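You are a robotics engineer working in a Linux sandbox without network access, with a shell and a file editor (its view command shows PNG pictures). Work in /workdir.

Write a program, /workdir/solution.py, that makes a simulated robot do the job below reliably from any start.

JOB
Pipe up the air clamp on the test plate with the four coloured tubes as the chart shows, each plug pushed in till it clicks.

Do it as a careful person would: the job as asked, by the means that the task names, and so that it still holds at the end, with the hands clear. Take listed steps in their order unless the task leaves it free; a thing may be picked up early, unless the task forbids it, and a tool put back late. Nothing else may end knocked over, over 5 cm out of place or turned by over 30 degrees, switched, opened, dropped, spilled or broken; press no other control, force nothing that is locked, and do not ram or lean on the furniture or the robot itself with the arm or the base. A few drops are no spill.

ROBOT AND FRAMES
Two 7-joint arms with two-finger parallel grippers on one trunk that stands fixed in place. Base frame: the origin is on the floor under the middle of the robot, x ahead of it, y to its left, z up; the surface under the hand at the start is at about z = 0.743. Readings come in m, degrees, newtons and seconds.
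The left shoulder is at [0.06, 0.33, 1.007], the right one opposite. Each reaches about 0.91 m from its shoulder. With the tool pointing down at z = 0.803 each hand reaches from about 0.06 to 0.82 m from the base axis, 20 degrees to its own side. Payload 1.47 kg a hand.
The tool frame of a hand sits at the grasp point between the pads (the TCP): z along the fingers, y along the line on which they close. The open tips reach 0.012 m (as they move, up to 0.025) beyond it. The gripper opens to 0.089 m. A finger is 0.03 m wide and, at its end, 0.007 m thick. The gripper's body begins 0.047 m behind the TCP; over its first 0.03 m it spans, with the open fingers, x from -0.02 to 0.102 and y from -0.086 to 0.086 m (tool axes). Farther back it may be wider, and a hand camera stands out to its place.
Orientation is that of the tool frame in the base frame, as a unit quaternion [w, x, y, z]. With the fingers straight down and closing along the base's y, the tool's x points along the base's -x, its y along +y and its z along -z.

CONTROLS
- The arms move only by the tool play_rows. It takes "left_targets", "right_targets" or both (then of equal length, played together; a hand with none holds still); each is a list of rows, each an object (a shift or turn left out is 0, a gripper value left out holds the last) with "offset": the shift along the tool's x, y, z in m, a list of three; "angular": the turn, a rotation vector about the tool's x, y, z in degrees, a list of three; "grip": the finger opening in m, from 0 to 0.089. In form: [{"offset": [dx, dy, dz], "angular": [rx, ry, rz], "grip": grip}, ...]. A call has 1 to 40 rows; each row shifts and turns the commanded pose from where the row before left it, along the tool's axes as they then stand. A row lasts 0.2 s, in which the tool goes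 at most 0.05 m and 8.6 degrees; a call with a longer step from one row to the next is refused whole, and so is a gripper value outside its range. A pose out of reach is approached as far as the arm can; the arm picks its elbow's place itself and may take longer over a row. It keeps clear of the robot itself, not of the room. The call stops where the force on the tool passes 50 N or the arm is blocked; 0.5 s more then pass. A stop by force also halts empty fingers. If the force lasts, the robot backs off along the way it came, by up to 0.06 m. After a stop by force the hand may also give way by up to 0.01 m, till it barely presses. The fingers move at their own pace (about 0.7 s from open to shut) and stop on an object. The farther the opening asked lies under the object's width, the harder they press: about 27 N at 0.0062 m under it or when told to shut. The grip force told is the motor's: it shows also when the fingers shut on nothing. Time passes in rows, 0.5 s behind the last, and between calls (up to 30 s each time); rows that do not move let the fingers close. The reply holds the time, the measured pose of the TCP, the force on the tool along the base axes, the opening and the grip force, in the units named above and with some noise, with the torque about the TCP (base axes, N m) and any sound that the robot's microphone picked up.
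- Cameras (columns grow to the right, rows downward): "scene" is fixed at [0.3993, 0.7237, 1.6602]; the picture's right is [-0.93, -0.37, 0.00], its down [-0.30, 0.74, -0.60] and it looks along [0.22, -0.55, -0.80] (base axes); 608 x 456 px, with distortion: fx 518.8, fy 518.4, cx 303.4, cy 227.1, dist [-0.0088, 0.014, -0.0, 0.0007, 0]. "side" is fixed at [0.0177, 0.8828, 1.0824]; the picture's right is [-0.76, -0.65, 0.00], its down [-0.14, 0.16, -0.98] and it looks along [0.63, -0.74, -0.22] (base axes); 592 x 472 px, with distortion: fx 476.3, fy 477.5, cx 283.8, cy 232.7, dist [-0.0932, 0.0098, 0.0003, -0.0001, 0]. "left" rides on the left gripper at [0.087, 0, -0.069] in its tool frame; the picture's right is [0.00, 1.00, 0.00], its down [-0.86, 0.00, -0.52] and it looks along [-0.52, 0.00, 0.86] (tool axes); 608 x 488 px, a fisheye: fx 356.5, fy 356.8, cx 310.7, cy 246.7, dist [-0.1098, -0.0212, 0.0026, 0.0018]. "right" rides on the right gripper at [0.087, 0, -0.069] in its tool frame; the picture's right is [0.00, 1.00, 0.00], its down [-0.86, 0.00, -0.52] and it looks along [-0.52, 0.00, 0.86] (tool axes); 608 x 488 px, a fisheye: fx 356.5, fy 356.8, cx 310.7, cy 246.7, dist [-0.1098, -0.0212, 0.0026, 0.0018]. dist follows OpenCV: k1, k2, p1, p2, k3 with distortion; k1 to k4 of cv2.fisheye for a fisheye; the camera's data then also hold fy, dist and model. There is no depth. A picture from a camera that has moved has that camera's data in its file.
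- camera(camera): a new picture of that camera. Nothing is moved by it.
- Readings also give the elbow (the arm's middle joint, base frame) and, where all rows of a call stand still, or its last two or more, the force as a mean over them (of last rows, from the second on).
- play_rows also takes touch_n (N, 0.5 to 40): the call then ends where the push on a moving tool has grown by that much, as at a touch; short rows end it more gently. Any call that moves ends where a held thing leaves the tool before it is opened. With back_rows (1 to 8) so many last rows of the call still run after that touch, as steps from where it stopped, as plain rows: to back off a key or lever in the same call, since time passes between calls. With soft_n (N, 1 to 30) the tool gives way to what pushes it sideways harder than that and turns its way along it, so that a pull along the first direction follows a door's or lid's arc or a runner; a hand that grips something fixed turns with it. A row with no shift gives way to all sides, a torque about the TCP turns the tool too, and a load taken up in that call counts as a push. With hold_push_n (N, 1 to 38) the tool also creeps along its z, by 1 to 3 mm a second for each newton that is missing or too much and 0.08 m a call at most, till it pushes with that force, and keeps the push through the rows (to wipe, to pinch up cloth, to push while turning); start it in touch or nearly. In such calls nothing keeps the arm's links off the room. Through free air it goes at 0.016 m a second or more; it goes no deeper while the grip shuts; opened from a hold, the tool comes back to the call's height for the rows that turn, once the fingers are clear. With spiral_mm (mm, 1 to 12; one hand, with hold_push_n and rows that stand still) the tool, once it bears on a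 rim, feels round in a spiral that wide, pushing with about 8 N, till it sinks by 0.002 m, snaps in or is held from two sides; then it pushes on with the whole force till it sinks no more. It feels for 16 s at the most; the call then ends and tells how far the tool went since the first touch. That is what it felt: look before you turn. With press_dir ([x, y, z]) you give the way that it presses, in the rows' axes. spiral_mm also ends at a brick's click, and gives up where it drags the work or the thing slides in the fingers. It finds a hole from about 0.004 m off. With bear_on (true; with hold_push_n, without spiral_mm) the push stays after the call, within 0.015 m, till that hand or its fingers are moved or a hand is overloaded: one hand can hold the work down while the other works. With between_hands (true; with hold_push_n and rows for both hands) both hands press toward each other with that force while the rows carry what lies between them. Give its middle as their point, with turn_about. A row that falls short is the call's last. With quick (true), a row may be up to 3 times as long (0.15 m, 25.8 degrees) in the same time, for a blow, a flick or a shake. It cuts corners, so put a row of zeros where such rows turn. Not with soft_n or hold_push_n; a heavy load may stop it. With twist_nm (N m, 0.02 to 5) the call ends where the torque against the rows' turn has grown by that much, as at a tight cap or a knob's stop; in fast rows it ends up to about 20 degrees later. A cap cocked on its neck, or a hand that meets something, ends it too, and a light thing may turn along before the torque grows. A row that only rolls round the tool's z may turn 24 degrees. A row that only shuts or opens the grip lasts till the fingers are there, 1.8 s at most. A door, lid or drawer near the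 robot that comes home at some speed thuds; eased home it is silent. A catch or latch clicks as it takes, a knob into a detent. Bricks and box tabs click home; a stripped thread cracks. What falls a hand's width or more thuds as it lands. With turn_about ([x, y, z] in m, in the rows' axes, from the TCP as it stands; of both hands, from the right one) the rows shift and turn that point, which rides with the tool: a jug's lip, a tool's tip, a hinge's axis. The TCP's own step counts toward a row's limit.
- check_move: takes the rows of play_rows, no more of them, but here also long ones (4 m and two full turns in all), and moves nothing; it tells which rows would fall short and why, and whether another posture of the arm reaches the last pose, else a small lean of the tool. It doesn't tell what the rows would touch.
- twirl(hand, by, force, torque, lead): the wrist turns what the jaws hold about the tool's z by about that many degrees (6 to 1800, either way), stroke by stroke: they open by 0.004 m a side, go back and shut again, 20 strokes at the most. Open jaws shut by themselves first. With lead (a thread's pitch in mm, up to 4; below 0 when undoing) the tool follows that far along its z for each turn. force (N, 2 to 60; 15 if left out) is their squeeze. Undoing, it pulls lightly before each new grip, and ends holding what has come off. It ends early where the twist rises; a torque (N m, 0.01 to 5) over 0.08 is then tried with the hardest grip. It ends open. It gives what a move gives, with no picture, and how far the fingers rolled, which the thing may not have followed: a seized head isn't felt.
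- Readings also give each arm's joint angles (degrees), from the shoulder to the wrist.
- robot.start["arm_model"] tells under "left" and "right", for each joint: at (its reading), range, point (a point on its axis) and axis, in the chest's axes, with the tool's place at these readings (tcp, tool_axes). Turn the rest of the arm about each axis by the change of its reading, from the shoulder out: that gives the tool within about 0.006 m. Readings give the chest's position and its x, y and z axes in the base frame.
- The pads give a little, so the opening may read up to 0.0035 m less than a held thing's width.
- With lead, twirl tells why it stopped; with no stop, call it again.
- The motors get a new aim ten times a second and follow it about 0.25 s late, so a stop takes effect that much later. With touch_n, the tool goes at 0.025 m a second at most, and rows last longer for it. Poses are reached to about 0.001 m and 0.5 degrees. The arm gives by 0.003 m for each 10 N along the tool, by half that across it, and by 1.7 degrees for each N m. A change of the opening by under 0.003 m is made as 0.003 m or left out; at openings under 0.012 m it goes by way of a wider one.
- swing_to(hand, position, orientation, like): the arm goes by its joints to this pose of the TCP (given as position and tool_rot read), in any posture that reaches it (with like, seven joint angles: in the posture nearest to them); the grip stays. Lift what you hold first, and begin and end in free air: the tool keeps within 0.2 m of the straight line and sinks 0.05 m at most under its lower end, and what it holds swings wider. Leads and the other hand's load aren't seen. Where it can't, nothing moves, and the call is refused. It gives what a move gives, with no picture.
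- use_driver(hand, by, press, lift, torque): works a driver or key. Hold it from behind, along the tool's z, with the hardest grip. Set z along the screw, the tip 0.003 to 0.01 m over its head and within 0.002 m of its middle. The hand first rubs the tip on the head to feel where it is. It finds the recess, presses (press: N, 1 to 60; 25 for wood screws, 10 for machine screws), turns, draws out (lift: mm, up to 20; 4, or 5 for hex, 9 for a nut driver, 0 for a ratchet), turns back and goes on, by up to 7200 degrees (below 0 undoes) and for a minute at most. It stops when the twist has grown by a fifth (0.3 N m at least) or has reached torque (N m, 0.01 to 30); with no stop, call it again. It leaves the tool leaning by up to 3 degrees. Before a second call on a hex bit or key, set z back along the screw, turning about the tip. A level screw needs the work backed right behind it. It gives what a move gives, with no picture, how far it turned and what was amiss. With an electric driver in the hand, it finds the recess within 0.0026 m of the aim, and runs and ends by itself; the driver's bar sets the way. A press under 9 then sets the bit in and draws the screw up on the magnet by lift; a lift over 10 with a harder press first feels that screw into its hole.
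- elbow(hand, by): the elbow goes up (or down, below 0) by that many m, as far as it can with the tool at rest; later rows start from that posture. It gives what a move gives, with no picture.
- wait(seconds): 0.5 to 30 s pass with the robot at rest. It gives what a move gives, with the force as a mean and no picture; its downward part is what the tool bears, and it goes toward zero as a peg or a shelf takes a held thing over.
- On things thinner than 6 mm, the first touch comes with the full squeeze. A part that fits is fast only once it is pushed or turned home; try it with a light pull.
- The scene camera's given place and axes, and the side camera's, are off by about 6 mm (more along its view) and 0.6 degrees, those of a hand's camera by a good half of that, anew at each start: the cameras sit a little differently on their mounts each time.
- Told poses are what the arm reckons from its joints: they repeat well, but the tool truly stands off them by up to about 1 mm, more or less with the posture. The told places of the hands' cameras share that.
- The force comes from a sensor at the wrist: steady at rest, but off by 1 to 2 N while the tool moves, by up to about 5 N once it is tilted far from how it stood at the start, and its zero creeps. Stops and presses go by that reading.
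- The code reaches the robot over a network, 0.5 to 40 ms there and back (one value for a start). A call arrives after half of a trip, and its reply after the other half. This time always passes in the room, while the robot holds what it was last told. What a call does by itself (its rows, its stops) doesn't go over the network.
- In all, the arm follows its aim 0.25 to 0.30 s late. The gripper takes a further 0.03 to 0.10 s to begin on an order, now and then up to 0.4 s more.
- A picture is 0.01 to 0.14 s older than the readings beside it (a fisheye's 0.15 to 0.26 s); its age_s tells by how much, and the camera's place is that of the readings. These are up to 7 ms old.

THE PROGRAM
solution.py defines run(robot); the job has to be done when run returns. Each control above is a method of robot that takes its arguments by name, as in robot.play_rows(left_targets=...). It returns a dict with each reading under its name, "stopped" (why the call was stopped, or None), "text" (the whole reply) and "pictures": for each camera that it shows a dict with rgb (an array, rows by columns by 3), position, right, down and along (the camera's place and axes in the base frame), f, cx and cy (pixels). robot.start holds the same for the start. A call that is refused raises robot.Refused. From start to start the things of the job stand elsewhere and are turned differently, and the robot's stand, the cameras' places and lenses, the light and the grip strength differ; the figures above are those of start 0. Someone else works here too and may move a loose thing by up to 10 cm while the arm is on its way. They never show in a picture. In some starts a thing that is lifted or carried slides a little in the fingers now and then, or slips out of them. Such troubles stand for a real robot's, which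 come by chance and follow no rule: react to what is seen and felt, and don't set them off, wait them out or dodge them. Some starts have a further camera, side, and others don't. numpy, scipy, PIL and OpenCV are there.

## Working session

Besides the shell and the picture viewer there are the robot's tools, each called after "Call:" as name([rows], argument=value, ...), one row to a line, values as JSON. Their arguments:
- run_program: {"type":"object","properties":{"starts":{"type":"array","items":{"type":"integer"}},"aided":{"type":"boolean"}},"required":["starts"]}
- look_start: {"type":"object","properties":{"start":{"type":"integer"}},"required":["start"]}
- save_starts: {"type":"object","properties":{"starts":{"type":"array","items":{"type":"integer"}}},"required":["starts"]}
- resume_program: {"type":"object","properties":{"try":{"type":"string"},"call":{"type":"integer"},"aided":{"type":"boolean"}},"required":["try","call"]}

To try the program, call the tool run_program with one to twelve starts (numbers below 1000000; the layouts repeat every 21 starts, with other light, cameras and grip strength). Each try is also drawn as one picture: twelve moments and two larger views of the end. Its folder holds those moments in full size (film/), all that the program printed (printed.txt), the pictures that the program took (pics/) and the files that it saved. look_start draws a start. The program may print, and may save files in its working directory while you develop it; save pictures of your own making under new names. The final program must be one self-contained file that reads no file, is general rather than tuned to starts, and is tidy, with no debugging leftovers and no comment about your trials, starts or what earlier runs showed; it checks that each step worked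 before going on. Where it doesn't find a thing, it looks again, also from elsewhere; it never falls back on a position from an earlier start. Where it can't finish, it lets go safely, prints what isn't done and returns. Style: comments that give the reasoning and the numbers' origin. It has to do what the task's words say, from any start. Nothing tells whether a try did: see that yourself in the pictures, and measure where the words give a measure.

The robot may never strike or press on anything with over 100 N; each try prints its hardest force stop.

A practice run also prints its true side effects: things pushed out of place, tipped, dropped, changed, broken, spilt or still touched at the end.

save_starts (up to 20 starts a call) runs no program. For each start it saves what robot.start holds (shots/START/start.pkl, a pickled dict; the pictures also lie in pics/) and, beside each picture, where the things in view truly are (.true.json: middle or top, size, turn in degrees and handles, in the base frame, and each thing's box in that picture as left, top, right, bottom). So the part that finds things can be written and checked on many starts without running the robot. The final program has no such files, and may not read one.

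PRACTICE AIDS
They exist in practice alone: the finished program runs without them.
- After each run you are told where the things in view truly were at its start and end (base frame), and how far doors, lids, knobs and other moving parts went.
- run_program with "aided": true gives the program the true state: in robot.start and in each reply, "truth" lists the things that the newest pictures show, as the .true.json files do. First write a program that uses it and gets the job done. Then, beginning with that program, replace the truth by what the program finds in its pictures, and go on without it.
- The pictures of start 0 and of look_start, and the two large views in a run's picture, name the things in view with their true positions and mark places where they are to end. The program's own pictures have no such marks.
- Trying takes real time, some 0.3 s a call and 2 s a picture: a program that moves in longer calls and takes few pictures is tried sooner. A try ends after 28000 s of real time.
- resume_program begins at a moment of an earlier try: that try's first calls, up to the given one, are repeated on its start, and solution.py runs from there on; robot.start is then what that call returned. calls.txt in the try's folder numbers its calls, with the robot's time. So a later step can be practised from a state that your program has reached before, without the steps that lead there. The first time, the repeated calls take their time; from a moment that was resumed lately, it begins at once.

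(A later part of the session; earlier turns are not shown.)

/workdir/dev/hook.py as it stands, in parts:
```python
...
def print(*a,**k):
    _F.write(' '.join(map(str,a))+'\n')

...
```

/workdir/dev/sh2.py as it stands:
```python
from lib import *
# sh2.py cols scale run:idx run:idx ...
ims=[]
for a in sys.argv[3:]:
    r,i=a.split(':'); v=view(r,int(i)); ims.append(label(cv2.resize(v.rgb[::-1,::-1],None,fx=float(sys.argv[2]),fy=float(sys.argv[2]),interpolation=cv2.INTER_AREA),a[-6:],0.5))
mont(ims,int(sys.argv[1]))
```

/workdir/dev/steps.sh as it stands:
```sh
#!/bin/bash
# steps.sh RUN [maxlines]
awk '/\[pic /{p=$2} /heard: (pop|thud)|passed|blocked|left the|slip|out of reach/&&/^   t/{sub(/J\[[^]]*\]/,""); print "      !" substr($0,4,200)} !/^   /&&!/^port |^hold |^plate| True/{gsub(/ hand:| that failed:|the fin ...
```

Call:
run_program(starts=[63,66,67,68,69,70,72,73,78,79,80,83], aided=true)

```text
start 63: the program ran to its end; ended at 601 s after 350 calls; force stops 0; side effects: none; picture: runs/019_start63/film.png
truly, at the start (base frame, m): yellow air tube middle [0.646, -0.219, 0.753]; yellow plug middle [0.553, -0.091, 0.752], turned 27.0 degrees; yellow plug middle [0.736, -0.349, 0.752], turned -138.0 degrees; blue air tube middle [0.692, 0.156, 0.75]; blue plug middle [0.685, 0.318, 0.752], turned -1.0 degrees; blue plug middle [0.677, -0.005, 0.752], turned 178.0 degrees; red air tube middle [0.621, -0.145, 0.75]; red plug middle [0.62, 0.087, 0.752], turned 0.0 degrees; red plug middle [0.597, -0.376, 0.752], turned 5.0 degrees; green air tube middle [0.654, 0.336, 0.75]; green plug middle [0.639, 0.493, 0.752], turned 2.0 degrees; green plug middle [0.645, 0.179, 0.752], turned -180.0 degrees
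truly, at the end (base frame, m): yellow air tube middle [0.619, 0.331, 0.785]; yellow plug middle [0.702, 0.275, 0.79], turned -89.0 degrees; yellow plug middle [0.702, 0.39, 0.79], turned 75.0 degrees; blue air tube middle [0.618, 0.162, 0.782]; blue plug middle [0.702, 0.1, 0.79], turned -86.0 degrees; blue plug middle [0.702, 0.225, 0.79], turned 157.0 degrees; red air tube middle [0.613, -0.109, 0.77]; red plug middle [0.702, 0.05, 0.79], turned -67.0 degrees; red plug middle [0.702, -0.269, 0.79], turned 132.0 degrees; green air tube middle [0.624, -0.062, 0.774]; green plug middle [0.702, 0.0, 0.79], turned -82.0 degrees; green plug middle [0.702, -0.112, 0.79], turned -116.0 degrees; piping chart middle [0.949, -0.025, 0.873], turned -92.0 degrees
  that failed: another tube is too near the blue plug at [0.636 0.319 0.752]
done: all eight plugs clicked in

start 66: the program ran to its end; ended at 543 s after 335 calls; force stops 0; side effects: none; picture: runs/019_start66/film.png
truly, at the start (base frame, m): yellow air tube middle [0.52, -0.118, 0.753]; yellow plug middle [0.531, 0.039, 0.752], turned -9.0 degrees; yellow plug middle [0.496, -0.274, 0.752], turned 177.0 degrees; blue air tube middle [0.603, 0.178, 0.75]; blue plug middle [0.584, 0.339, 0.752], turned 4.0 degrees; blue plug middle [0.599, 0.016, 0.752], turned -180.0 degrees; red air tube middle [0.543, -0.194, 0.75]; red plug middle [0.473, 0.027, 0.752], turned 19.0 degrees; red plug middle [0.583, -0.422, 0.752], turned -171.0 degrees; green air tube middle [0.626, 0.265, 0.753]; green plug middle [0.658, 0.418, 0.752], turned -14.0 degrees; green plug middle [0.56, 0.124, 0.753], turned 160.0 degrees
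truly, at the end (base frame, m): yellow air tube middle [0.569, 0.281, 0.786]; yellow plug middle [0.652, 0.225, 0.79], turned -89.0 degrees; yellow plug middle [0.652, 0.34, 0.79], turned -91.0 degrees; blue air tube middle [0.568, 0.111, 0.782]; blue plug middle [0.652, 0.175, 0.79], turned -79.0 degrees; blue plug middle [0.652, 0.05, 0.79], turned -82.0 degrees; red air tube middle [0.563, -0.16, 0.775]; red plug middle [0.652, 0.0, 0.79], turned -83.0 degrees; red plug middle [0.652, -0.319, 0.79], turned 117.0 degrees; green air tube middle [0.569, -0.105, 0.786]; green plug middle [0.652, -0.161, 0.79], turned -89.0 degrees; green plug middle [0.652, -0.05, 0.79], turned -91.0 degrees; piping chart middle [0.904, -0.016, 0.873], turned -90.0 degrees
  that failed: the fingers came down on something beside the red plug at [ 0.336 -0.008  0.74 ]
done: all eight plugs clicked in

start 67: the program ran to its end; ended at 657 s after 382 calls; force stops 0; side effects: none; picture: runs/019_start67/film.png
truly, at the start (base frame, m): yellow air tube middle [0.65, -0.177, 0.75]; yellow plug middle [0.638, -0.02, 0.752], turned 1.0 degrees; yellow plug middle [0.638, -0.334, 0.752], turned 179.0 degrees; blue air tube middle [0.639, 0.119, 0.755]; blue plug middle [0.802, 0.123, 0.753], turned -95.0 degrees; blue plug middle [0.476, 0.123, 0.747], turned 104.0 degrees; red air tube middle [0.58, -0.197, 0.75]; red plug middle [0.599, 0.035, 0.752], turned -6.0 degrees; red plug middle [0.538, -0.425, 0.752], turned 168.0 degrees; green air tube middle [0.566, 0.282, 0.75]; green plug middle [0.519, 0.432, 0.752], turned 12.0 degrees; green plug middle [0.598, 0.127, 0.752], turned -163.0 degrees
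truly, at the end (base frame, m): yellow air tube middle [0.619, 0.281, 0.783]; yellow plug middle [0.702, 0.225, 0.79], turned -83.0 degrees; yellow plug middle [0.702, 0.34, 0.79], turned 93.0 degrees; blue air tube middle [0.618, 0.111, 0.781]; blue plug middle [0.702, 0.05, 0.79], turned -50.0 degrees; blue plug middle [0.702, 0.175, 0.79], turned 98.0 degrees; red air tube middle [0.61, -0.16, 0.774]; red plug middle [0.702, -0.319, 0.79], turned 87.0 degrees; red plug middle [0.702, 0.0, 0.79], turned -99.0 degrees; green air tube middle [0.619, -0.105, 0.797]; green plug middle [0.702, -0.05, 0.79], turned -90.0 degrees; green plug middle [0.702, -0.161, 0.79], turned -90.0 degrees; piping chart middle [0.932, 0.036, 0.873], turned -93.0 degrees
  that failed: another tube is too near the blue tube at [0.608 0.112 0.749]
  that failed: another tube is too near the green tube at [ 0.58  -0.041  0.749]
  that failed: another tube is too near the green tube at [ 0.566 -0.043  0.749]
done: all eight plugs clicked in

start 68: the simulator could not run this start; take another

start 69: the program ran to its end; ended at 793 s after 470 calls; force stops 0; side effects: none; picture: runs/019_start69/film.png
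truly, at the start (base frame, m): yellow air tube middle [0.55, -0.126, 0.75]; yellow plug middle [0.573, 0.028, 0.752], turned -9.0 degrees; yellow plug middle [0.496, -0.273, 0.752], turned 161.0 degrees; blue air tube middle [0.573, 0.257, 0.752]; blue plug middle [0.621, 0.412, 0.753], turned -158.0 degrees; blue plug middle [0.512, 0.106, 0.752], turned -17.0 degrees; red air tube middle [0.631, -0.145, 0.75]; red plug middle [0.61, 0.087, 0.752], turned 2.0 degrees; red plug middle [0.636, -0.377, 0.752], turned 172.0 degrees; green air tube middle [0.591, 0.312, 0.75]; green plug middle [0.56, 0.466, 0.752], turned 7.0 degrees; green plug middle [0.599, 0.156, 0.752], turned -174.0 degrees
truly, at the end (base frame, m): yellow air tube middle [0.569, 0.331, 0.783]; yellow plug middle [0.652, 0.275, 0.79], turned -87.0 degrees; yellow plug middle [0.652, 0.39, 0.79], turned 87.0 degrees; blue air tube middle [0.568, 0.163, 0.782]; blue plug middle [0.652, 0.225, 0.789], turned 100.0 degrees; blue plug middle [0.652, 0.1, 0.79], turned 85.0 degrees; red air tube middle [0.561, -0.11, 0.77]; red plug middle [0.652, -0.269, 0.79], turned -6.0 degrees; red plug middle [0.652, 0.05, 0.79], turned 94.0 degrees; green air tube middle [0.571, -0.06, 0.78]; green plug middle [0.652, 0.0, 0.79], turned -70.0 degrees; green plug middle [0.652, -0.111, 0.79], turned -88.0 degrees; piping chart middle [0.919, 0.085, 0.873], turned -91.0 degrees
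  that failed: the yellow tube at [0.43  0.256 0.742] cannot be taken as it lies
  the red plug has slid in the fingers
  the red plug has slid in the fingers
  that failed: the red plug did not click into A
  that failed: a move was stopped: stopped in row 17 (left hand): the held thing left the tool; the commanded pose is now the measured one
  that failed: another tube is too near the red plug at [0.516 0.08  0.752]
  that failed: another tube is too near the red plug at [0.516 0.08  0.752]
  that failed: the red tube at [ 0.429 -0.051  0.742] cannot be taken as it lies
  that failed: the red tube at [ 0.43  -0.003  0.742] cannot be taken as it lies
  that failed: the red tube at [ 0.427 -0.084  0.742] cannot be taken as it lies
  that failed: a move was stopped: stopped in row 6 (right hand): the held thing left the tool; the commanded pose is now the measured one
  that failed: another tube is too near the green tube at [ 0.415 -0.057  0.742]
done: all eight plugs clicked in

start 70: the program ran to its end; ended at 533 s after 328 calls; force stops 0; side effects: none; picture: runs/019_start70/film.png
truly, at the start (base frame, m): yellow air tube middle [0.527, -0.246, 0.75]; yellow plug middle [0.533, -0.089, 0.752], turned -5.0 degrees; yellow plug middle [0.498, -0.4, 0.752], turned 173.0 degrees; blue air tube middle [0.591, 0.155, 0.75]; blue plug middle [0.634, 0.311, 0.752], turned -19.0 degrees; blue plug middle [0.526, 0.006, 0.753], turned 151.0 degrees; red air tube middle [0.611, -0.124, 0.75]; red plug middle [0.625, 0.107, 0.752], turned -5.0 degrees; red plug middle [0.573, -0.353, 0.752], turned 169.0 degrees; green air tube middle [0.546, 0.195, 0.751]; green plug middle [0.505, 0.347, 0.752], turned -168.0 degrees; green plug middle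 [0.565, 0.039, 0.753], turned -16.0 degrees
truly, at the end (base frame, m): yellow air tube middle [0.574, 0.236, 0.772]; yellow plug middle [0.652, 0.29, 0.79], turned 85.0 degrees; yellow plug middle [0.652, 0.175, 0.79], turned -116.0 degrees; blue air tube middle [0.572, 0.067, 0.773]; blue plug middle [0.652, 0.125, 0.79], turned 83.0 degrees; blue plug middle [0.651, 0.0, 0.79], turned 173.0 degrees; red air tube middle [0.562, -0.21, 0.776]; red plug middle [0.652, -0.05, 0.79], turned -87.0 degrees; red plug middle [0.652, -0.369, 0.79], turned -103.0 degrees; green air tube middle [0.575, -0.162, 0.774]; green plug middle [0.652, -0.1, 0.79], turned 85.0 degrees; green plug middle [0.652, -0.211, 0.79], turned 93.0 degrees; piping chart middle [0.912, -0.097, 0.873], turned -95.0 degrees
done: all eight plugs clicked in

start 72: the program ran to its end; ended at 662 s after 386 calls; force stops 0; side effects: none; picture: runs/019_start72/film.png
truly, at the start (base frame, m): yellow air tube middle [0.67, -0.353, 0.75]; yellow plug middle [0.661, -0.196, 0.752], turned 0.0 degrees; yellow plug middle [0.655, -0.51, 0.752], turned 178.0 degrees; blue air tube middle [0.599, -0.044, 0.75]; blue plug middle [0.595, 0.118, 0.752], turned -2.0 degrees; blue plug middle [0.579, -0.205, 0.752], turned 176.0 degrees; red air tube middle [0.651, -0.349, 0.75]; red plug middle [0.639, -0.117, 0.752], turned 2.0 degrees; red plug middle [0.64, -0.581, 0.752], turned 176.0 degrees; green air tube middle [0.611, 0.154, 0.75]; green plug middle [0.574, 0.307, 0.752], turned 10.0 degrees; green plug middle [0.625, -0.003, 0.752], turned -172.0 degrees
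truly, at the end (base frame, m): yellow air tube middle [0.62, 0.133, 0.797]; yellow plug middle [0.702, 0.075, 0.79], turned -90.0 degrees; yellow plug middle [0.702, 0.19, 0.79], turned -90.0 degrees; blue air tube middle [0.621, -0.035, 0.775]; blue plug middle [0.702, 0.025, 0.79], turned 89.0 degrees; blue plug middle [0.701, -0.1, 0.79], turned 153.0 degrees; red air tube middle [0.61, -0.31, 0.774]; red plug middle [0.702, -0.469, 0.79], turned 90.0 degrees; red plug middle [0.702, -0.15, 0.79], turned -123.0 degrees; green air tube middle [0.619, -0.255, 0.784]; green plug middle [0.701, -0.311, 0.79], turned 99.0 degrees; green plug middle [0.702, -0.2, 0.79], turned -97.0 degrees
  that failed: the fingers came down on something beside the yellow tube at [ 0.656 -0.513  0.749]
  that failed: another tube is too near the yellow tube at [ 0.589 -0.104  0.749]
done: all eight plugs clicked in

start 73: the program ran to its end; ended at 677 s after 400 calls; force stops 0; side effects: none; picture: runs/019_start73/film.png
truly, at the start (base frame, m): yellow air tube middle [0.466, -0.292, 0.75]; yellow plug middle [0.477, -0.136, 0.752], turned -7.0 degrees; yellow plug middle [0.433, -0.446, 0.752], turned 171.0 degrees; blue air tube middle [0.429, 0.226, 0.752]; blue plug middle [0.272, 0.191, 0.734], turned -91.0 degrees; blue plug middle [0.584, 0.277, 0.753], turned 111.0 degrees; red air tube middle [0.511, -0.092, 0.75]; red plug middle [0.492, 0.14, 0.752], turned 3.0 degrees; red plug middle [0.515, -0.324, 0.752], turned -178.0 degrees; green air tube middle [0.587, 0.104, 0.75]; green plug middle [0.546, 0.255, 0.752], turned 13.0 degrees; green plug middle [0.599, -0.052, 0.752], turned -174.0 degrees
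truly, at the end (base frame, m): yellow air tube middle [0.52, 0.231, 0.782]; yellow plug middle [0.602, 0.175, 0.79], turned -79.0 degrees; yellow plug middle [0.602, 0.29, 0.79], turned 88.0 degrees; blue air tube middle [0.517, 0.064, 0.785]; blue plug middle [0.602, 0.0, 0.79], turned 92.0 degrees; blue plug middle [0.602, 0.125, 0.79], turned 86.0 degrees; red air tube middle [0.51, -0.209, 0.774]; red plug middle [0.601, -0.368, 0.79], turned -62.0 degrees; red plug middle [0.602, -0.05, 0.79], turned 93.0 degrees; green air tube middle [0.519, -0.155, 0.783]; green plug middle [0.602, -0.211, 0.79], turned 89.0 degrees; green plug middle [0.602, -0.1, 0.79], turned -162.0 degrees; piping chart middle [0.846, -0.097, 0.873], turned -91.0 degrees
  that failed: the red plug at [ 0.27  -0.16   0.746] is not there
done: all eight plugs clicked in

start 78: the program ran to its end; ended at 793 s after 454 calls; force stops 0; side effects: none; picture: runs/019_start78/film.png
truly, at the start (base frame, m): yellow air tube middle [0.519, -0.38, 0.75]; yellow plug middle [0.488, -0.226, 0.752], turned 8.0 degrees; yellow plug middle [0.527, -0.537, 0.752], turned -174.0 degrees; blue air tube middle [0.544, -0.009, 0.75]; blue plug middle [0.525, 0.152, 0.752], turned 3.0 degrees; blue plug middle [0.539, -0.171, 0.752], turned -179.0 degrees; red air tube middle [0.642, -0.389, 0.75]; red plug middle [0.634, -0.156, 0.752], turned -3.0 degrees; red plug middle [0.649, -0.622, 0.752], turned -178.0 degrees; green air tube middle [0.593, 0.128, 0.75]; green plug middle [0.594, 0.285, 0.752], turned -4.0 degrees; green plug middle [0.57, -0.027, 0.752], turned 175.0 degrees
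truly, at the end (base frame, m): yellow air tube middle [0.57, 0.131, 0.781]; yellow plug middle [0.652, 0.19, 0.79], turned -97.0 degrees; yellow plug middle [0.652, 0.075, 0.79], turned -96.0 degrees; blue air tube middle [0.567, -0.039, 0.787]; blue plug middle [0.651, 0.025, 0.789], turned -79.0 degrees; blue plug middle [0.652, -0.1, 0.79], turned -89.0 degrees; red air tube middle [0.559, -0.311, 0.776]; red plug middle [0.652, -0.469, 0.79], turned 87.0 degrees; red plug middle [0.652, -0.15, 0.79], turned -99.0 degrees; green air tube middle [0.569, -0.255, 0.786]; green plug middle [0.652, -0.2, 0.79], turned -92.0 degrees; green plug middle [0.652, -0.311, 0.79], turned 91.0 degrees; piping chart middle [0.916, -0.069, 0.873], turned -92.0 degrees
  that failed: a move was stopped: stopped in row 5 (right hand): the held thing left the tool; the commanded pose is now the measured one
  that failed: the two looks at the blue plug at [ 0.392 -0.15   0.746] disagree
  that failed: another tube is too near the green plug at [ 0.57  -0.027  0.752]
  that failed: the green tube at [0.603 0.124 0.749] cannot be taken as it lies
  that failed: the yellow tube at [0.43  0.1   0.743] cannot be taken as it lies
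  that failed: the fingers came down on something beside the green tube at [0.585 0.047 0.749]
done: all eight plugs clicked in

start 79: the program ran to its end; ended at 697 s after 404 calls; force stops 0; side effects: none; picture: runs/019_start79/film.png
truly, at the start (base frame, m): yellow air tube middle [0.517, -0.146, 0.75]; yellow plug middle [0.43, -0.015, 0.746], turned 28.0 degrees; yellow plug middle [0.587, -0.287, 0.753], turned -113.0 degrees; blue air tube middle [0.601, 0.123, 0.75]; blue plug middle [0.537, 0.272, 0.752], turned 20.0 degrees; blue plug middle [0.643, -0.034, 0.752], turned -161.0 degrees; red air tube middle [0.55, -0.201, 0.75]; red plug middle [0.515, 0.027, 0.752], turned 17.0 degrees; red plug middle [0.54, -0.432, 0.752], turned 21.0 degrees; green air tube middle [0.693, 0.212, 0.75]; green plug middle [0.66, 0.365, 0.752], turned 10.0 degrees; green plug middle [0.7, 0.055, 0.752], turned -175.0 degrees
truly, at the end (base frame, m): yellow air tube middle [0.619, 0.281, 0.784]; yellow plug middle [0.702, 0.225, 0.79], turned -87.0 degrees; yellow plug middle [0.702, 0.34, 0.79], turned 30.0 degrees; blue air tube middle [0.617, 0.111, 0.781]; blue plug middle [0.702, 0.05, 0.79], turned -68.0 degrees; blue plug middle [0.702, 0.175, 0.79], turned 97.0 degrees; red air tube middle [0.61, -0.16, 0.774]; red plug middle [0.702, -0.319, 0.79], turned 87.0 degrees; red plug middle [0.702, 0.0, 0.79], turned 109.0 degrees; green air tube middle [0.626, -0.112, 0.774]; green plug middle [0.702, -0.162, 0.79], turned 100.0 degrees; green plug middle [0.702, -0.05, 0.79], turned 83.0 degrees; piping chart middle [0.962, 0.05, 0.873], turned -92.0 degrees
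  that failed: a move was stopped: stopped in row 3 (right hand): the held thing left the tool; the commanded pose is now the measured one
done: all eight plugs clicked in

start 80: the program ran to its end; ended at 626 s after 358 calls; force stops 0; side effects: none; picture: runs/019_start80/film.png
truly, at the start (base frame, m): yellow air tube middle [0.628, -0.204, 0.752]; yellow plug middle [0.653, -0.049, 0.759], turned -165.0 degrees; yellow plug middle [0.626, -0.361, 0.752], turned -6.0 degrees; blue air tube middle [0.618, 0.148, 0.75]; blue plug middle [0.645, 0.308, 0.752], turned -13.0 degrees; blue plug middle [0.575, -0.009, 0.752], turned 168.0 degrees; red air tube middle [0.683, -0.202, 0.75]; red plug middle [0.639, 0.025, 0.753], turned 21.0 degrees; red plug middle [0.698, -0.434, 0.752], turned -175.0 degrees; green air tube middle [0.657, 0.288, 0.756]; green plug middle [0.539, 0.391, 0.752], turned 51.0 degrees; green plug middle [0.792, 0.207, 0.752], turned -123.0 degrees; piping chart middle [0.93, 0.043, 0.873], turned -93.0 degrees
truly, at the end (base frame, m): yellow air tube middle [0.622, 0.237, 0.778]; yellow plug middle [0.702, 0.175, 0.79], turned 92.0 degrees; yellow plug middle [0.702, 0.29, 0.79], turned 89.0 degrees; blue air tube middle [0.621, 0.065, 0.773]; blue plug middle [0.702, 0.125, 0.79], turned 86.0 degrees; blue plug middle [0.701, 0.0, 0.79], turned -171.0 degrees; red air tube middle [0.614, -0.211, 0.77]; red plug middle [0.702, -0.05, 0.79], turned -74.0 degrees; red plug middle [0.702, -0.369, 0.79], turned -93.0 degrees; green air tube middle [0.623, -0.163, 0.778]; green plug middle [0.702, -0.1, 0.79], turned -90.0 degrees; green plug middle [0.702, -0.212, 0.79], turned -92.0 degrees; piping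 chart middle [0.93, 0.043, 0.873], turned -93.0 degrees
done: all eight plugs clicked in

start 83: the program ran to its end; ended at 718 s after 412 calls; force stops 0; side effects: none; picture: runs/019_start83/film.png
truly, at the start (base frame, m): yellow air tube middle [0.639, -0.332, 0.752]; yellow plug middle [0.569, -0.193, 0.753], turned -117.0 degrees; yellow plug middle [0.672, -0.485, 0.752], turned 13.0 degrees; blue air tube middle [0.636, 0.019, 0.753]; blue plug middle [0.554, 0.157, 0.752], turned 29.0 degrees; blue plug middle [0.687, -0.135, 0.752], turned -159.0 degrees; red air tube middle [0.607, -0.313, 0.75]; red plug middle [0.571, -0.083, 0.752], turned 9.0 degrees; red plug middle [0.619, -0.545, 0.752], turned 176.0 degrees; green air tube middle [0.629, 0.116, 0.75]; green plug middle [0.605, 0.269, 0.752], turned 11.0 degrees; green plug middle [0.605, -0.036, 0.752], turned 167.0 degrees
truly, at the end (base frame, m): yellow air tube middle [0.619, 0.132, 0.79]; yellow plug middle [0.702, 0.075, 0.79], turned -89.0 degrees; yellow plug middle [0.702, 0.19, 0.79], turned -88.0 degrees; blue air tube middle [0.619, -0.041, 0.779]; blue plug middle [0.701, 0.026, 0.79], turned -91.0 degrees; blue plug middle [0.702, -0.101, 0.79], turned -87.0 degrees; red air tube middle [0.609, -0.31, 0.776]; red plug middle [0.702, -0.469, 0.79], turned 86.0 degrees; red plug middle [0.702, -0.15, 0.79], turned 100.0 degrees; green air tube middle [0.621, -0.254, 0.775]; green plug middle [0.702, -0.311, 0.79], turned 83.0 degrees; green plug middle [0.702, -0.2, 0.79], turned -93.0 degrees; piping chart middle [0.938, -0.152, 0.873], turned -87.0 degrees
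pressing OUT again
  that failed: another tube is too near the yellow tube at [ 0.613 -0.426  0.749]
  that failed: another tube is too near the yellow tube at [ 0.534 -0.285  0.749]
  that failed: another tube is too near the yellow tube at [ 0.625 -0.476  0.749]
  that failed: the yellow tube is not in the fingers
  that failed: another tube is too near the yellow tube at [ 0.578 -0.437  0.749]
done: all eight plugs clicked in
```

```bash
cd /workdir; for s in 69 78 79; do echo == $s; dev/steps.sh 019_start$s 70; done
```

```text
== 69
11 left yellow plug [0.572 0.027 0.752] to G
16 left yellow tube [0.422 0.251 0.742] to 
17  the yellow tube [0.43 0.256 0.742] cannot be taken as it lies
19 left yellow tube [0.386 0.256 0.742] to 
23 left yellow plug [0.392 0.403 0.746] to M
28 left red tube [ 0.626 -0.059 0.748] to 
30 right red plug [0.549 0.087 0.752] to NOSE
35 right red tube [ 0.352 -0.209 0.742] to 
39 left red plug [0.38 0.049 0.746] to A
42  the red plug has slid in the fingers
43  the red plug has slid in the fingers
43  the red plug did not click into A
45 left red plug [0.372 0.039 0.746] to A
      !t334.4 play l [0.5549, 0.0507, 0.8306, 23.1, 4.8, 0.2] w0.0000 F[-0.2, -0.1, 0.2]  stopped in row 17 (left hand): the held thing left the tool; the commanded pose  
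47  a move was stopped: stopped in row 17 (left hand): the held thing left the tool; the comm
49 left red plug [0.524 0.076 0.752] to A
51  another tube is too near the red plug [0.516 0.08 0.752]
53 left red plug [0.515 0.078 0.752] to A
55  another tube is too near the red plug [0.516 0.08 0.752]
57 left red tube [0.508 0.028 0.748] to 
61 left red tube [ 0.427 -0.045 0.742] to 
62  the red tube [ 0.429 -0.051 0.742] cannot be taken as it lies
64 left red tube [0.427 0.001 0.742] to 
65  the red tube [ 0.43 -0.003 0.742] cannot be taken as it lies
67 left red tube [ 0.427 -0.078 0.742] to 
68  the red tube [ 0.427 -0.084 0.742] cannot be taken as it lies
70 left green plug [0.559 0.464 0.752] to B
75 right green plug [ 0.343 -0.057 0.746] to REAR
      !t504.4 play r [0.3697, -0.0521, 0.8448, 196.7, 5.0, -0.0] w0.0000 F[-0.1, 0.4, -0.8]  stopped in row 6 (right hand): the held thing left the tool; the commanded pose  
77  a move was stopped: stopped in row 6 (right hand): the held thing left the tool; the comm
79 right green tube [ 0.393 -0.047 0.742] to 
81  another tube is too near the green tube [ 0.415 -0.057 0.742]
83 left green tube [ 0.463 -0.052 0.748] to 
87 left red plug [0.411 0.024 0.746] to A
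92 right green plug [ 0.354 -0.089 0.746] to REAR
97 left blue plug [0.495 0.15 0.752] to P
102 left blue plug [0.331 0.119 0.746] to OUT
107 done: all eight plugs clicked in
== 78
11 right red plug [ 0.649 -0.621 0.752] to A
16 right red tube [ 0.337 -0.156 0.743] to 
20 right red plug [ 0.377 -0.486 0.746] to NOSE
25 right blue plug [ 0.538 -0.169 0.752] to OUT
      !t198.3 play r [0.5311, -0.1586, 0.9334, 272.9, 5.1, 0.1] w0.0000 F[0.6, 0.3, -0.6]  stopped in row 5 (right hand): the held thing left the tool; the commanded pose  ['heard: thud']
27  a move was stopped: stopped in row 5 (right hand): the held thing left the tool; the comm
29 left blue plug [0.524 0.132 0.752] to OUT
34 left blue tube [ 0.403 -0.007 0.743] to 
38 right blue plug [ 0.392 -0.15 0.746] to P
40  the two looks the blue plug [ 0.392 -0.15 0.746] disagree
42 left blue tube [ 0.398 -0.004 0.743] to 
46 right blue plug [ 0.348 -0.078 0.746] to P
51 right green plug [ 0.569 -0.026 0.752] to B
53  another tube is too near the green plug [ 0.57 -0.027 0.752]
55 left green tube [0.604 0.132 0.749] to 
56  the green tube [0.603 0.124 0.749] cannot be taken as it lies
58 right yellow plug [ 0.528 -0.532 0.752] to G
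63 right yellow tube [0.425 0.101 0.743] to 
65  the yellow tube [0.43 0.1 0.743] cannot be taken as it lies
67 right yellow tube [0.387 0.095 0.743] to 
71 left yellow plug [0.361 0.182 0.746] to M
76 right green tube [0.582 0.045 0.749] to 
78  came down on something beside the green tube [0.585 0.047 0.749]
80 left green tube [0.589 0.238 0.749] to 
84 right green tube [ 0.544 -0.167 0.749] to 
88 right green plug [ 0.453 -0.055 0.752] to B
93 right green plug [ 0.354 -0.179 0.746] to REAR
98 done: all eight plugs clicked in
== 79
11 left blue plug [0.537 0.271 0.752] to P
16 right blue tube [0.459 0.081 0.743] to 
20 left blue plug [0.445 0.202 0.746] to OUT
25 left green tube [0.696 0.117 0.749] to 
27 left green tube [0.633 0.27 0.749] to 
      !t199.3 play l [0.6093, 0.1998, 1.0395, 0.2, -7.9, -0.1] w0.0255 F[0.5, -0.5, 0.1]  r [0.6094, -0.2, 1.0396, 360.0, -8.1, -0.2] w0.0260 F[0.1, -0.4, 0.3] J[27, 27, -20, 69, 10, 93, -172]  ['heard: thud
31 right red plug [ 0.54 -0.431 0.752] to A
36 right red tube [ 0.397 -0.029 0.743] to 
40 right red plug [ 0.438 -0.326 0.746] to NOSE
45 left yellow plug [ 0.428 -0.089 0.746] to G
50 left yellow tube [0.472 0.219 0.743] to 
54 left yellow plug [0.437 0.349 0.746] to M
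59 left green tube [0.527 0.21 0.749] to 
63 right green plug [ 0.527 -0.205 0.752] to B
      !t556.8 play r [0.5271, -0.1949, 0.8118, 274.1, 4.7, -0.0] w0.0000 F[-0.2, 0.0, 0.3]  stopped in row 3 (right hand): the held thing left the tool; the commanded pose  
65  a move was stopped: stopped in row 3 (right hand): the held thing left the tool; the comm
67 right green plug [ 0.528 -0.21 0.752] to B
72 right green plug [ 0.393 -0.089 0.746] to REAR
77 done: all eight plugs clicked in
```

```bash
cd /workdir; for s in 63 66 67 70 72 73 80 83; do echo == $s; dev/steps.sh 019_start$s 70 | awk '{ $1=$1; print }' | sed 's/\[[^]]*\]//' | tr '\n' ';' ; echo; done; grep -h "^inserted" runs/019*/dbg.txt | sort | uniq -c | awk '{print $4}' | sort | uniq -c
```

```text
== 63
11 left blue tube  to;13 left blue plug  to P;15 another tube is too near the blue plug ;17 left yellow plug  to G;22 left yellow tube  to;26 left yellow plug  to M;31 right red plug  to NOSE;36 right red tube  to;40 left red plug  to A;45 left green plug  to B;50 right green plug  to REAR;55 left blue tube  to;59 left blue plug  to P;64 left blue plug  to OUT;69 done: all eight plugs clicked in;
== 66
11 left green plug  to B;16 right green plug  to REAR;21 left blue plug  to OUT;26 right blue plug  to P;31 left yellow plug  to G;36 left yellow plug  to M;41 right red plug  to NOSE;46 right red tube  to;50 left red plug  to A;52 came down on something beside the red plug ;54 right red tube  to;58 left red plug  to A;63 done: all eight plugs clicked in;
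== 67
11 left yellow plug  to G;16 left yellow plug  to M;21 left blue tube  to;23 another tube is too near the blue tube ;25 right red plug  to A;30 right red tube  to;34 right red plug  to NOSE;39 left blue tube  to;43 left blue plug  to P;48 left blue plug  to OUT;53 left green tube  to;57 left green tube  to;59 another tube is too near the green tube ;61 left green tube  to;63 another tube is too near the green tube ;65 left green tube  to;69 right green plug  to B;74 right green plug  to REAR;79 done: all eight plugs clicked in;
== 70
11 right red plug  to NOSE;16 right red tube  to;20 left red plug  to A;25 left green plug  to B;30 right green plug  to REAR;35 right blue plug  to P;40 left blue plug  to OUT;45 right yellow tube  to;49 left yellow plug  to G;54 left yellow plug  to M;59 done: all eight plugs clicked in;
== 72
11 right blue plug  to P;16 left blue plug  to OUT;21 right yellow tube  to;21 came down on something beside the yellow tube ;23 right yellow tube  to;25 right red plug  to A;30 right red tube  to;34 right red plug  to NOSE;39 left green tube  to;43 right green plug  to B;48 right green plug  to REAR;53 right yellow tube  to;57 left yellow tube  to;59 another tube is too near the yellow tube ;61 right yellow tube  to;65 left yellow plug  to G;70 left yellow plug  to M;75 done: all eight plugs clicked in;
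== 73
11 left green tube  to;13 right red plug  to NOSE;18 right red tube  to;22 left red plug  to A;23 the red plug  is not there;25 left red tube  to;29 left red plug  to A;34 right green plug  to B;39 right green plug  to REAR;44 left blue tube  to;48 left blue plug  to OUT;53 right blue tube  to;57 right blue plug  to P;62 right yellow tube  to;66 left yellow plug  to G;71 right yellow tube  to;75 left yellow plug  to M;80 done: all eight plugs clicked in;
== 80
11 right yellow tube  to;15 right red tube  to;17 left green tube  to;21 right red plug  to A;26 right red tube  to;30 right red plug  to NOSE;35 left yellow plug  to G;40 left yellow plug  to M;45 right blue plug  to P;50 left blue plug  to OUT;55 left green tube  to;59 right green plug  to B;64 right green plug  to REAR;69 done: all eight plugs clicked in;
== 83
11 left blue plug  to OUT;16 right blue plug  to P;21 pressing OUT again;24 right yellow tube  to;26 right green plug  to B;31 right green plug  to REAR;36 right red plug  to A;41 right red tube  to;45 right red plug  to NOSE;50 right yellow tube  to;52 another tube is too near the yellow tube ;54 right yellow tube  to;56 another tube is too near the yellow tube ;58 right yellow tube  to;60 another tube is too near the yellow tube ;62 right yellow tube  to;64 the yellow tube is not in the fingers;66 right yellow tube  to;68 right yellow tube  to;70 another tube is too near the yellow tube ;72 right yellow tube  to;76 left yellow plug  to G;81 left yellow plug  to M;86 done: all eight plugs clicked in;
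      8 True
```

```bash
cd /workdir; f(){ awk -v a="$2" -v b="$3" '/\[pic /{p=$2} p>=a&&p<=b' runs/019_start$1/dbg.txt | sed 's/J\[[^]]*\]//g; s/; the commanded.*//' | cut -c1-190; }; f 69 41 47; echo; f 69 77 77; echo; f 78 27 27; echo; f 79 65 65
```

```text
   [pic 41 left  t=285.3]
hold red plug at [0.38  0.05  0.746] 114 0 0.88
   t286.9 play l [0.3852, 0.0399, 0.7862, 113.8, 4.9, 0.0] w0.0260 F[0.2, -0.1, 0.1]   
   t287.7 play l [0.3852, 0.0395, 0.7783, 113.8, 4.9, 0.0] w0.0260 F[0.1, -0.4, 0.0]   
   t290.3 play l [0.3846, 0.0392, 0.7659, 113.8, 4.9, 0.0] w0.0260 F[-0.3, -0.3, 0.0]  stopped in row 11 (left hand): the force on the tool changed by as much as was a 
   t291.7 play l [0.3845, 0.0392, 0.7659, 113.8, 4.9, 0.0] w0.0128 F[-0.5, -0.6, 0.1]   
   t293.5 play l [0.3926, 0.0297, 0.8445, 113.3, 5.2, -0.3] w0.0128 F[-0.1, -0.7, -0.7]   
   t298.5 play l [0.5965, 0.0499, 0.8092, 0.3, 4.8, -0.1] w0.0132 F[0.1, -0.6, -0.3]   
   [pic 42 left  t=298.5]
port A [307.6367 395.6767] [-0.      0.0001  0.    ] [ 1.1 -0.3  1.2] -23.0 0.84 [-0.0001 -0.     -0.0003] 4.9
  the red plug has slid in the fingers
   [pic 43 left  t=298.5]
port A [307.6918 395.3192] [-0.      0.0001  0.    ] [ 1.1 -0.2  1.2] -23.3 0.87 [-0.0001 -0.     -0.0003] 4.9
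  the red plug has slid in the fingers
   t303.4 play l [0.3919, 0.0313, 0.8449, 113.2, 5.2, 0.3] w0.0128 F[-0.3, -0.3, -0.5]   
  that failed: the red plug did not click into A
   t304.6 play l [0.393, 0.0311, 0.814, 113.4, 4.9, -0.2] w0.0128 F[0.1, 0.0, -0.6]   
   t306.8 play l [0.392, 0.0318, 0.7753, 113.3, 4.9, -0.2] w0.0128 F[-0.4, 0.4, 1.6]   
   t307.8 play l [0.3919, 0.0308, 0.7755, 113.3, 4.9, -0.2] w0.0260 F[0.2, -0.6, -0.1]   
   t309.1 play l [0.3836, 0.0314, 0.8345, 113.4, 4.8, -0.3] w0.0260 F[0.3, -0.3, -0.5]   
   t313.7 play l [0.5604, 0.2492, 1.0399, 2.6, -8.4, 0.1] w0.0260 F[0.0, -0.5, 0.4]  r [0.5596, -0.1504, 1.0394, 359.8, -7.9, 0.2] w0.0260 F[0.0, 0.5, -0.6]   
   [pic 44 left  t=313.7]
   [pic 45 right  t=313.7]
left hand: red plug at [0.372 0.039 0.746] to A
   t319.1 play l [0.2703, -0.0021, 0.939, 112.4, 0.1, -0.1] w0.0260 F[-0.1, 0.0, -0.2]  r [0.4012, -0.5303, 1.0818, 299.6, -7.5, 0.1] w0.0260 F[0.2, 0.8, -0.3]   
   [pic 46 left  t=319.1]
   t321.5 play l [0.3682, 0.0238, 0.8111, 116.1, 5.2, 0.0] w0.0260 F[-0.2, 0.4, 0.4]   
   [pic 47 left  t=321.5]
hold red plug at [0.361 0.032 0.75 ] 116 -7 0.76
   t323.0 play l [0.3641, 0.0244, 0.7922, 116.0, -5.4, 0.0] w0.0260 F[-0.4, -0.4, 0.1]   
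   t323.7 play l [0.3653, 0.025, 0.7852, 116.0, -5.4, 0.0] w0.0260 F[0.2, -0.4, 0.3]   
   t324.5 play l [0.3641, 0.025, 0.7842, 116.0, -5.4, 0.0] w0.0260 F[0.1, -0.5, 0.4]   
   t327.1 play l [0.3643, 0.0244, 0.7689, 115.9, -5.0, -0.3] w0.0260 F[0.1, -0.6, -0.1]   
   t327.9 play l [0.3643, 0.0244, 0.7723, 115.9, -5.2, -0.0] w0.0260 F[-0.4, 0.0, -0.4]   
   t329.1 play l [0.3641, 0.0243, 0.7724, 115.9, -5.3, 0.2] w0.0124 F[-0.4, -1.0, 0.7]   
   t330.6 play l [0.3746, 0.0125, 0.8451, 115.9, 5.1, 0.1] w0.0120 F[0.1, -0.4, -0.3]   
   t334.4 play l [0.5549, 0.0507, 0.8306, 23.1, 4.8, 0.2] w0.0000 F[-0.2, -0.1, 0.2]  stopped in row 17 (left hand): the held thing left the tool
  that failed: a move was stopped: stopped in row 17 (left hand): the held thing left the tool
   t335.4 play l [0.5551, 0.0508, 0.8307, 23.1, 4.8, 0.2] w0.0260 F[0.0, -0.2, 0.5]   
   t336.8 play l [0.5464, 0.0506, 0.8908, 23.1, 5.1, 0.1] w0.0260 F[-0.2, -0.3, -0.1]   
   t340.2 play l [0.5598, 0.2501, 1.0394, 3.0, -7.9, -0.0] w0.0260 F[0.1, -0.5, -0.2]  r [0.5588, -0.1495, 1.0392, 360.0, -8.0, 0.1] w0.0260 F[-0.2, 0.6, -0.5]   

   [pic 77 right  t=494.7]
hold green plug at [ 0.346 -0.057  0.747] 197 -7 0.82
   t496.2 play r [0.3546, -0.0551, 0.7893, 196.3, -4.8, -0.1] w0.0260 F[0.0, 0.2, -0.2]   
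   t497.1 play r [0.353, -0.0551, 0.7798, 196.6, -5.2, 0.1] w0.0260 F[0.3, 0.6, -0.2]   
   t497.9 play r [0.3555, -0.0538, 0.7812, 196.4, -4.8, -0.1] w0.0260 F[0.2, 0.3, -0.3]   
   t498.7 play r [0.3535, -0.0551, 0.7806, 196.6, -5.2, 0.1] w0.0260 F[0.2, 0.6, -0.1]   
   t501.6 play r [0.3544, -0.0546, 0.7657, 196.6, -5.0, 0.1] w0.0260 F[0.4, 0.5, -0.1]  stopped in row 10 (right hand): the force on the tool changed by as much as was  
   t502.8 play r [0.3544, -0.0546, 0.7656, 196.6, -5.0, 0.1] w0.0128 F[0.3, 0.4, -0.2]   
   t504.4 play r [0.3697, -0.0521, 0.8448, 196.7, 5.0, -0.0] w0.0000 F[-0.1, 0.4, -0.8]  stopped in row 6 (right hand): the held thing left the tool
  that failed: a move was stopped: stopped in row 6 (right hand): the held thing left the tool
   t505.4 play r [0.3702, -0.0518, 0.845, 196.6, 5.0, -0.0] w0.0260 F[0.0, 0.5, -0.6]   
   t506.8 play r [0.3621, -0.0521, 0.9048, 196.6, 4.9, -0.0] w0.0260 F[0.1, 0.2, -0.8]   
   t512.6 play l [0.5588, 0.2495, 1.0393, 2.9, -7.9, 0.2] w0.0260 F[-0.3, 0.0, -0.1]  r [0.5596, -0.1496, 1.0388, 360.2, -8.1, 0.0] w0.0260 F[-0.2, 0.5, -0.6]   

   [pic 27 right  t=188.1]
hold blue plug at [ 0.54  -0.17   0.752] 273 0 0.94
   t189.5 play r [0.5389, -0.1599, 0.792, 273.2, 5.1, 0.4] w0.0260 F[0.3, -0.1, -0.2]   
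   t190.3 play r [0.5399, -0.1578, 0.7852, 272.8, 4.7, -0.1] w0.0260 F[0.7, 0.3, -0.4]   
   t191.1 play r [0.5384, -0.1589, 0.7847, 272.8, 4.7, -0.1] w0.0260 F[0.6, -0.2, -0.3]   
   t191.8 play r [0.5396, -0.1593, 0.7851, 273.3, 4.7, -0.1] w0.0260 F[0.5, 0.0, -0.5]   
   t194.6 play r [0.5393, -0.1579, 0.7724, 272.9, 5.0, 0.3] w0.0260 F[0.3, 0.5, 0.1]  stopped in row 11 (right hand): the force on the tool changed by as much as was  
   t195.6 play r [0.5393, -0.1579, 0.7725, 272.9, 5.0, 0.3] w0.0128 F[0.3, 0.1, 0.1]   
   t196.7 play r [0.539, -0.1591, 0.813, 272.9, 4.6, -0.2] w0.0128 F[0.9, 0.3, -0.5]   
   t198.3 play r [0.5311, -0.1586, 0.9334, 272.9, 5.1, 0.1] w0.0000 F[0.6, 0.3, -0.6]  stopped in row 5 (right hand): the held thing left the tool
  that failed: a move was stopped: stopped in row 5 (right hand): the held thing left the tool
   t199.2 play r [0.5312, -0.1585, 0.9332, 272.9, 5.1, 0.1] w0.0260 F[0.6, -0.1, -0.8]   
   t203.0 play l [0.5588, 0.0499, 1.0395, 0.2, -8.1, 0.1] w0.0256 F[0.0, 0.0, 0.1]  r [0.5598, -0.3504, 1.0397, 345.8, -8.0, 0.0] w0.0260 F[0.3, 0.1, -0.5]   

   [pic 65 right  t=548.8]
hold green plug at [ 0.528 -0.206  0.752] 274 0 0.8
   t550.2 play r [0.5272, -0.1945, 0.7922, 274.2, 4.8, -0.1] w0.0260 F[-0.2, 0.1, -0.2]   
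   t551.0 play r [0.5269, -0.1943, 0.7849, 274.3, 4.7, -0.2] w0.0260 F[0.1, -0.2, -0.1]   
   t551.7 play r [0.5266, -0.1944, 0.7848, 273.7, 4.7, 0.3] w0.0260 F[0.2, 0.0, 0.0]   
   t554.5 play r [0.5266, -0.1943, 0.7721, 274.1, 4.7, -0.0] w0.0260 F[0.0, -0.1, 0.2]  stopped in row 11 (right hand): the force on the tool changed by as much as was  
   t555.4 play r [0.5266, -0.1943, 0.7722, 274.1, 4.7, -0.0] w0.0128 F[0.0, 0.1, 0.1]   
   t556.8 play r [0.5271, -0.1949, 0.8118, 274.1, 4.7, -0.0] w0.0000 F[-0.2, 0.0, 0.3]  stopped in row 3 (right hand): the held thing left the tool
  that failed: a move was stopped: stopped in row 3 (right hand): the held thing left the tool
   t558.0 play r [0.5271, -0.1949, 0.8118, 274.1, 4.7, -0.0] w0.0260 F[-0.2, 0.2, 0.1]   
   t559.3 play r [0.5188, -0.195, 0.8715, 274.1, 4.7, -0.0] w0.0260 F[0.0, -0.1, -0.3]   
   t563.0 play l [0.6093, 0.1998, 1.0392, 0.4, -7.8, 0.1] w0.0260 F[0.0, -0.1, 0.4]  r [0.6096, -0.2009, 1.04, 360.4, -8.0, 0.3] w0.0260 F[0.1, 0.0, -0.2]   
```

```bash
cd /workdir; grep -H "^port" runs/019*/dbg.txt | sed 's/runs.019_start//; s/.dbg.txt:port//' | python3 -c "
import sys,re
for l in sys.stdin:
    b=re.findall(r'\[([^]]*)\]',l); rest=re.sub(r'\[[^]]*\]','',l).split()
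    sl=[float(x) for x in b[-2].split()]; ih=[float(x)*1000 for x in b[-1].split()]
    t,q,lean=map(float,rest[-3:])
    if max(map(abs,sl))>0.8 or abs(t)>4 or q<0.8 or abs(ih[2])>2 or 'None' in l: print(rest[:2],sl,t,q,ih,lean,'None' in l)
"
```

```text
['66', 'REAR'] [-0.4, -0.1, -0.4] -0.7 0.91 [0.7, 0.0, -2.2] 2.0 False
['66', 'M'] [-0.1, -0.1, -0.3] 0.6 0.88 [0.4, -0.0, -3.1] 2.3 False
['67', 'M'] [-0.1, -0.0, 0.1] 2.1 0.89 [-0.6, 0.0, -2.8] 2.2 False
['67', 'NOSE'] [1.2, 0.2, 1.2] 7.0 0.81 [-0.8, 0.0, -0.1] 4.9 False
['69', 'A'] [1.1, -0.3, 1.2] -23.0 0.84 [-0.1, -0.0, -0.3] 4.9 False
['69', 'A'] [1.1, -0.2, 1.2] -23.3 0.87 [-0.1, -0.0, -0.3] 4.9 False
['69', 'P'] [-0.0, 0.1, -0.1] -5.9 0.9 [-0.3, -0.0, 0.5] 5.0 False
['70', 'REAR'] [-0.3, -0.0, -0.3] 1.3 0.88 [0.1, -0.0, -2.3] 1.9 False
['72', 'G'] [-0.2, -0.3, -0.3] -0.2 0.85 [-0.2, 0.0, -1.1] 5.1 True
['73', 'REAR'] [-0.1, -0.1, 0.1] -0.2 0.88 [0.7, 0.0, -2.3] 2.2 False
['78', 'OUT'] [-0.3, 0.1, -0.3] -5.2 0.86 [-0.7, 0.0, -0.6] 4.7 False
['78', 'REAR'] [-0.3, 0.2, -0.1] -3.1 0.91 [-0.6, 0.0, -2.2] 2.7 False
['79', 'NOSE'] [0.5, 0.1, 0.5] 5.8 0.87 [0.4, -0.0, -0.3] 4.9 False
['80', 'REAR'] [0.1, -0.0, 0.3] -1.9 0.89 [0.3, 0.0, -2.4] 2.0 False
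['83', 'REAR'] [0.2, 0.1, 0.2] -0.9 0.9 [-0.3, 0.0, -2.1] 1.8 False
['83', 'M'] [-0.2, -0.0, -0.3] 4.6 0.9 [-0.3, -0.0, -0.4] 5.3 False
```

```bash
cd /workdir/dev; python3 sh2.py 4 0.62 69:42 69:47 69:48 69:51 69:62 69:78 69:79 69:81
```

```text
(no output)
```

View /workdir/view/z.png

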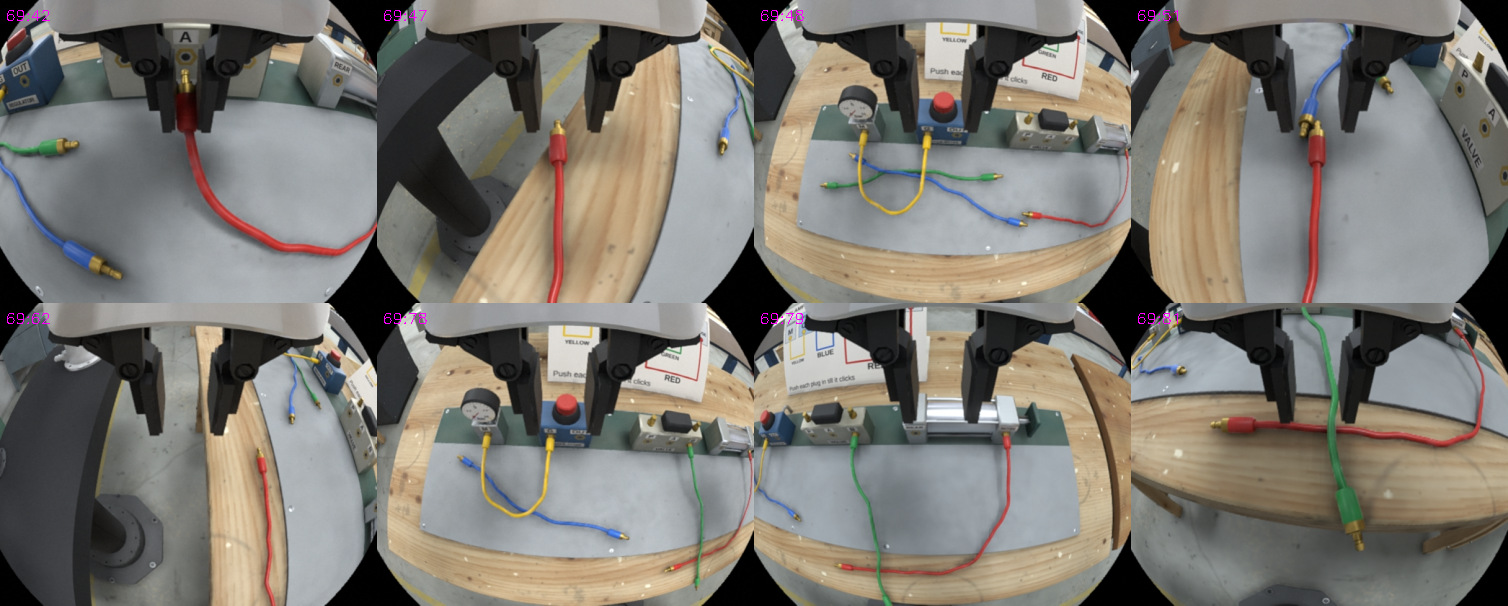

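```bash
cd /workdir/dev; python3 w1.py 019_start69 "[60,61]" M,G,NOSE | grep -v tails | cut -c1-200 | grep -A3 "^red"; grep -n "pic\|^port" ../runs/019_start72/dbg.txt | grep -B1 "port G"; python3 sh2.py 4 0.62 78:39 78:40 73:20 73:23 66:52 72:21 72:68 79:28 83:20 83:49 83:52 83:64
```

```text
red 25 False
   red plug at [0.429 0.018 0.746] [-0.2307 -0.0321 -0.0435] 91 0.83 fits False inway False []
  shift [(np.float64(0.3), 'l'), (np.float64(0.3), 'r'), (np.float64(0.4), 'l')]
green 15 True
373:   [pic 68 left  t=580.9]
374:port G None [0. 0. 0.] [-0.2 -0.3 -0.3] -0.2 0.85 [-0.0002  0.     -0.0011] 5.1
```

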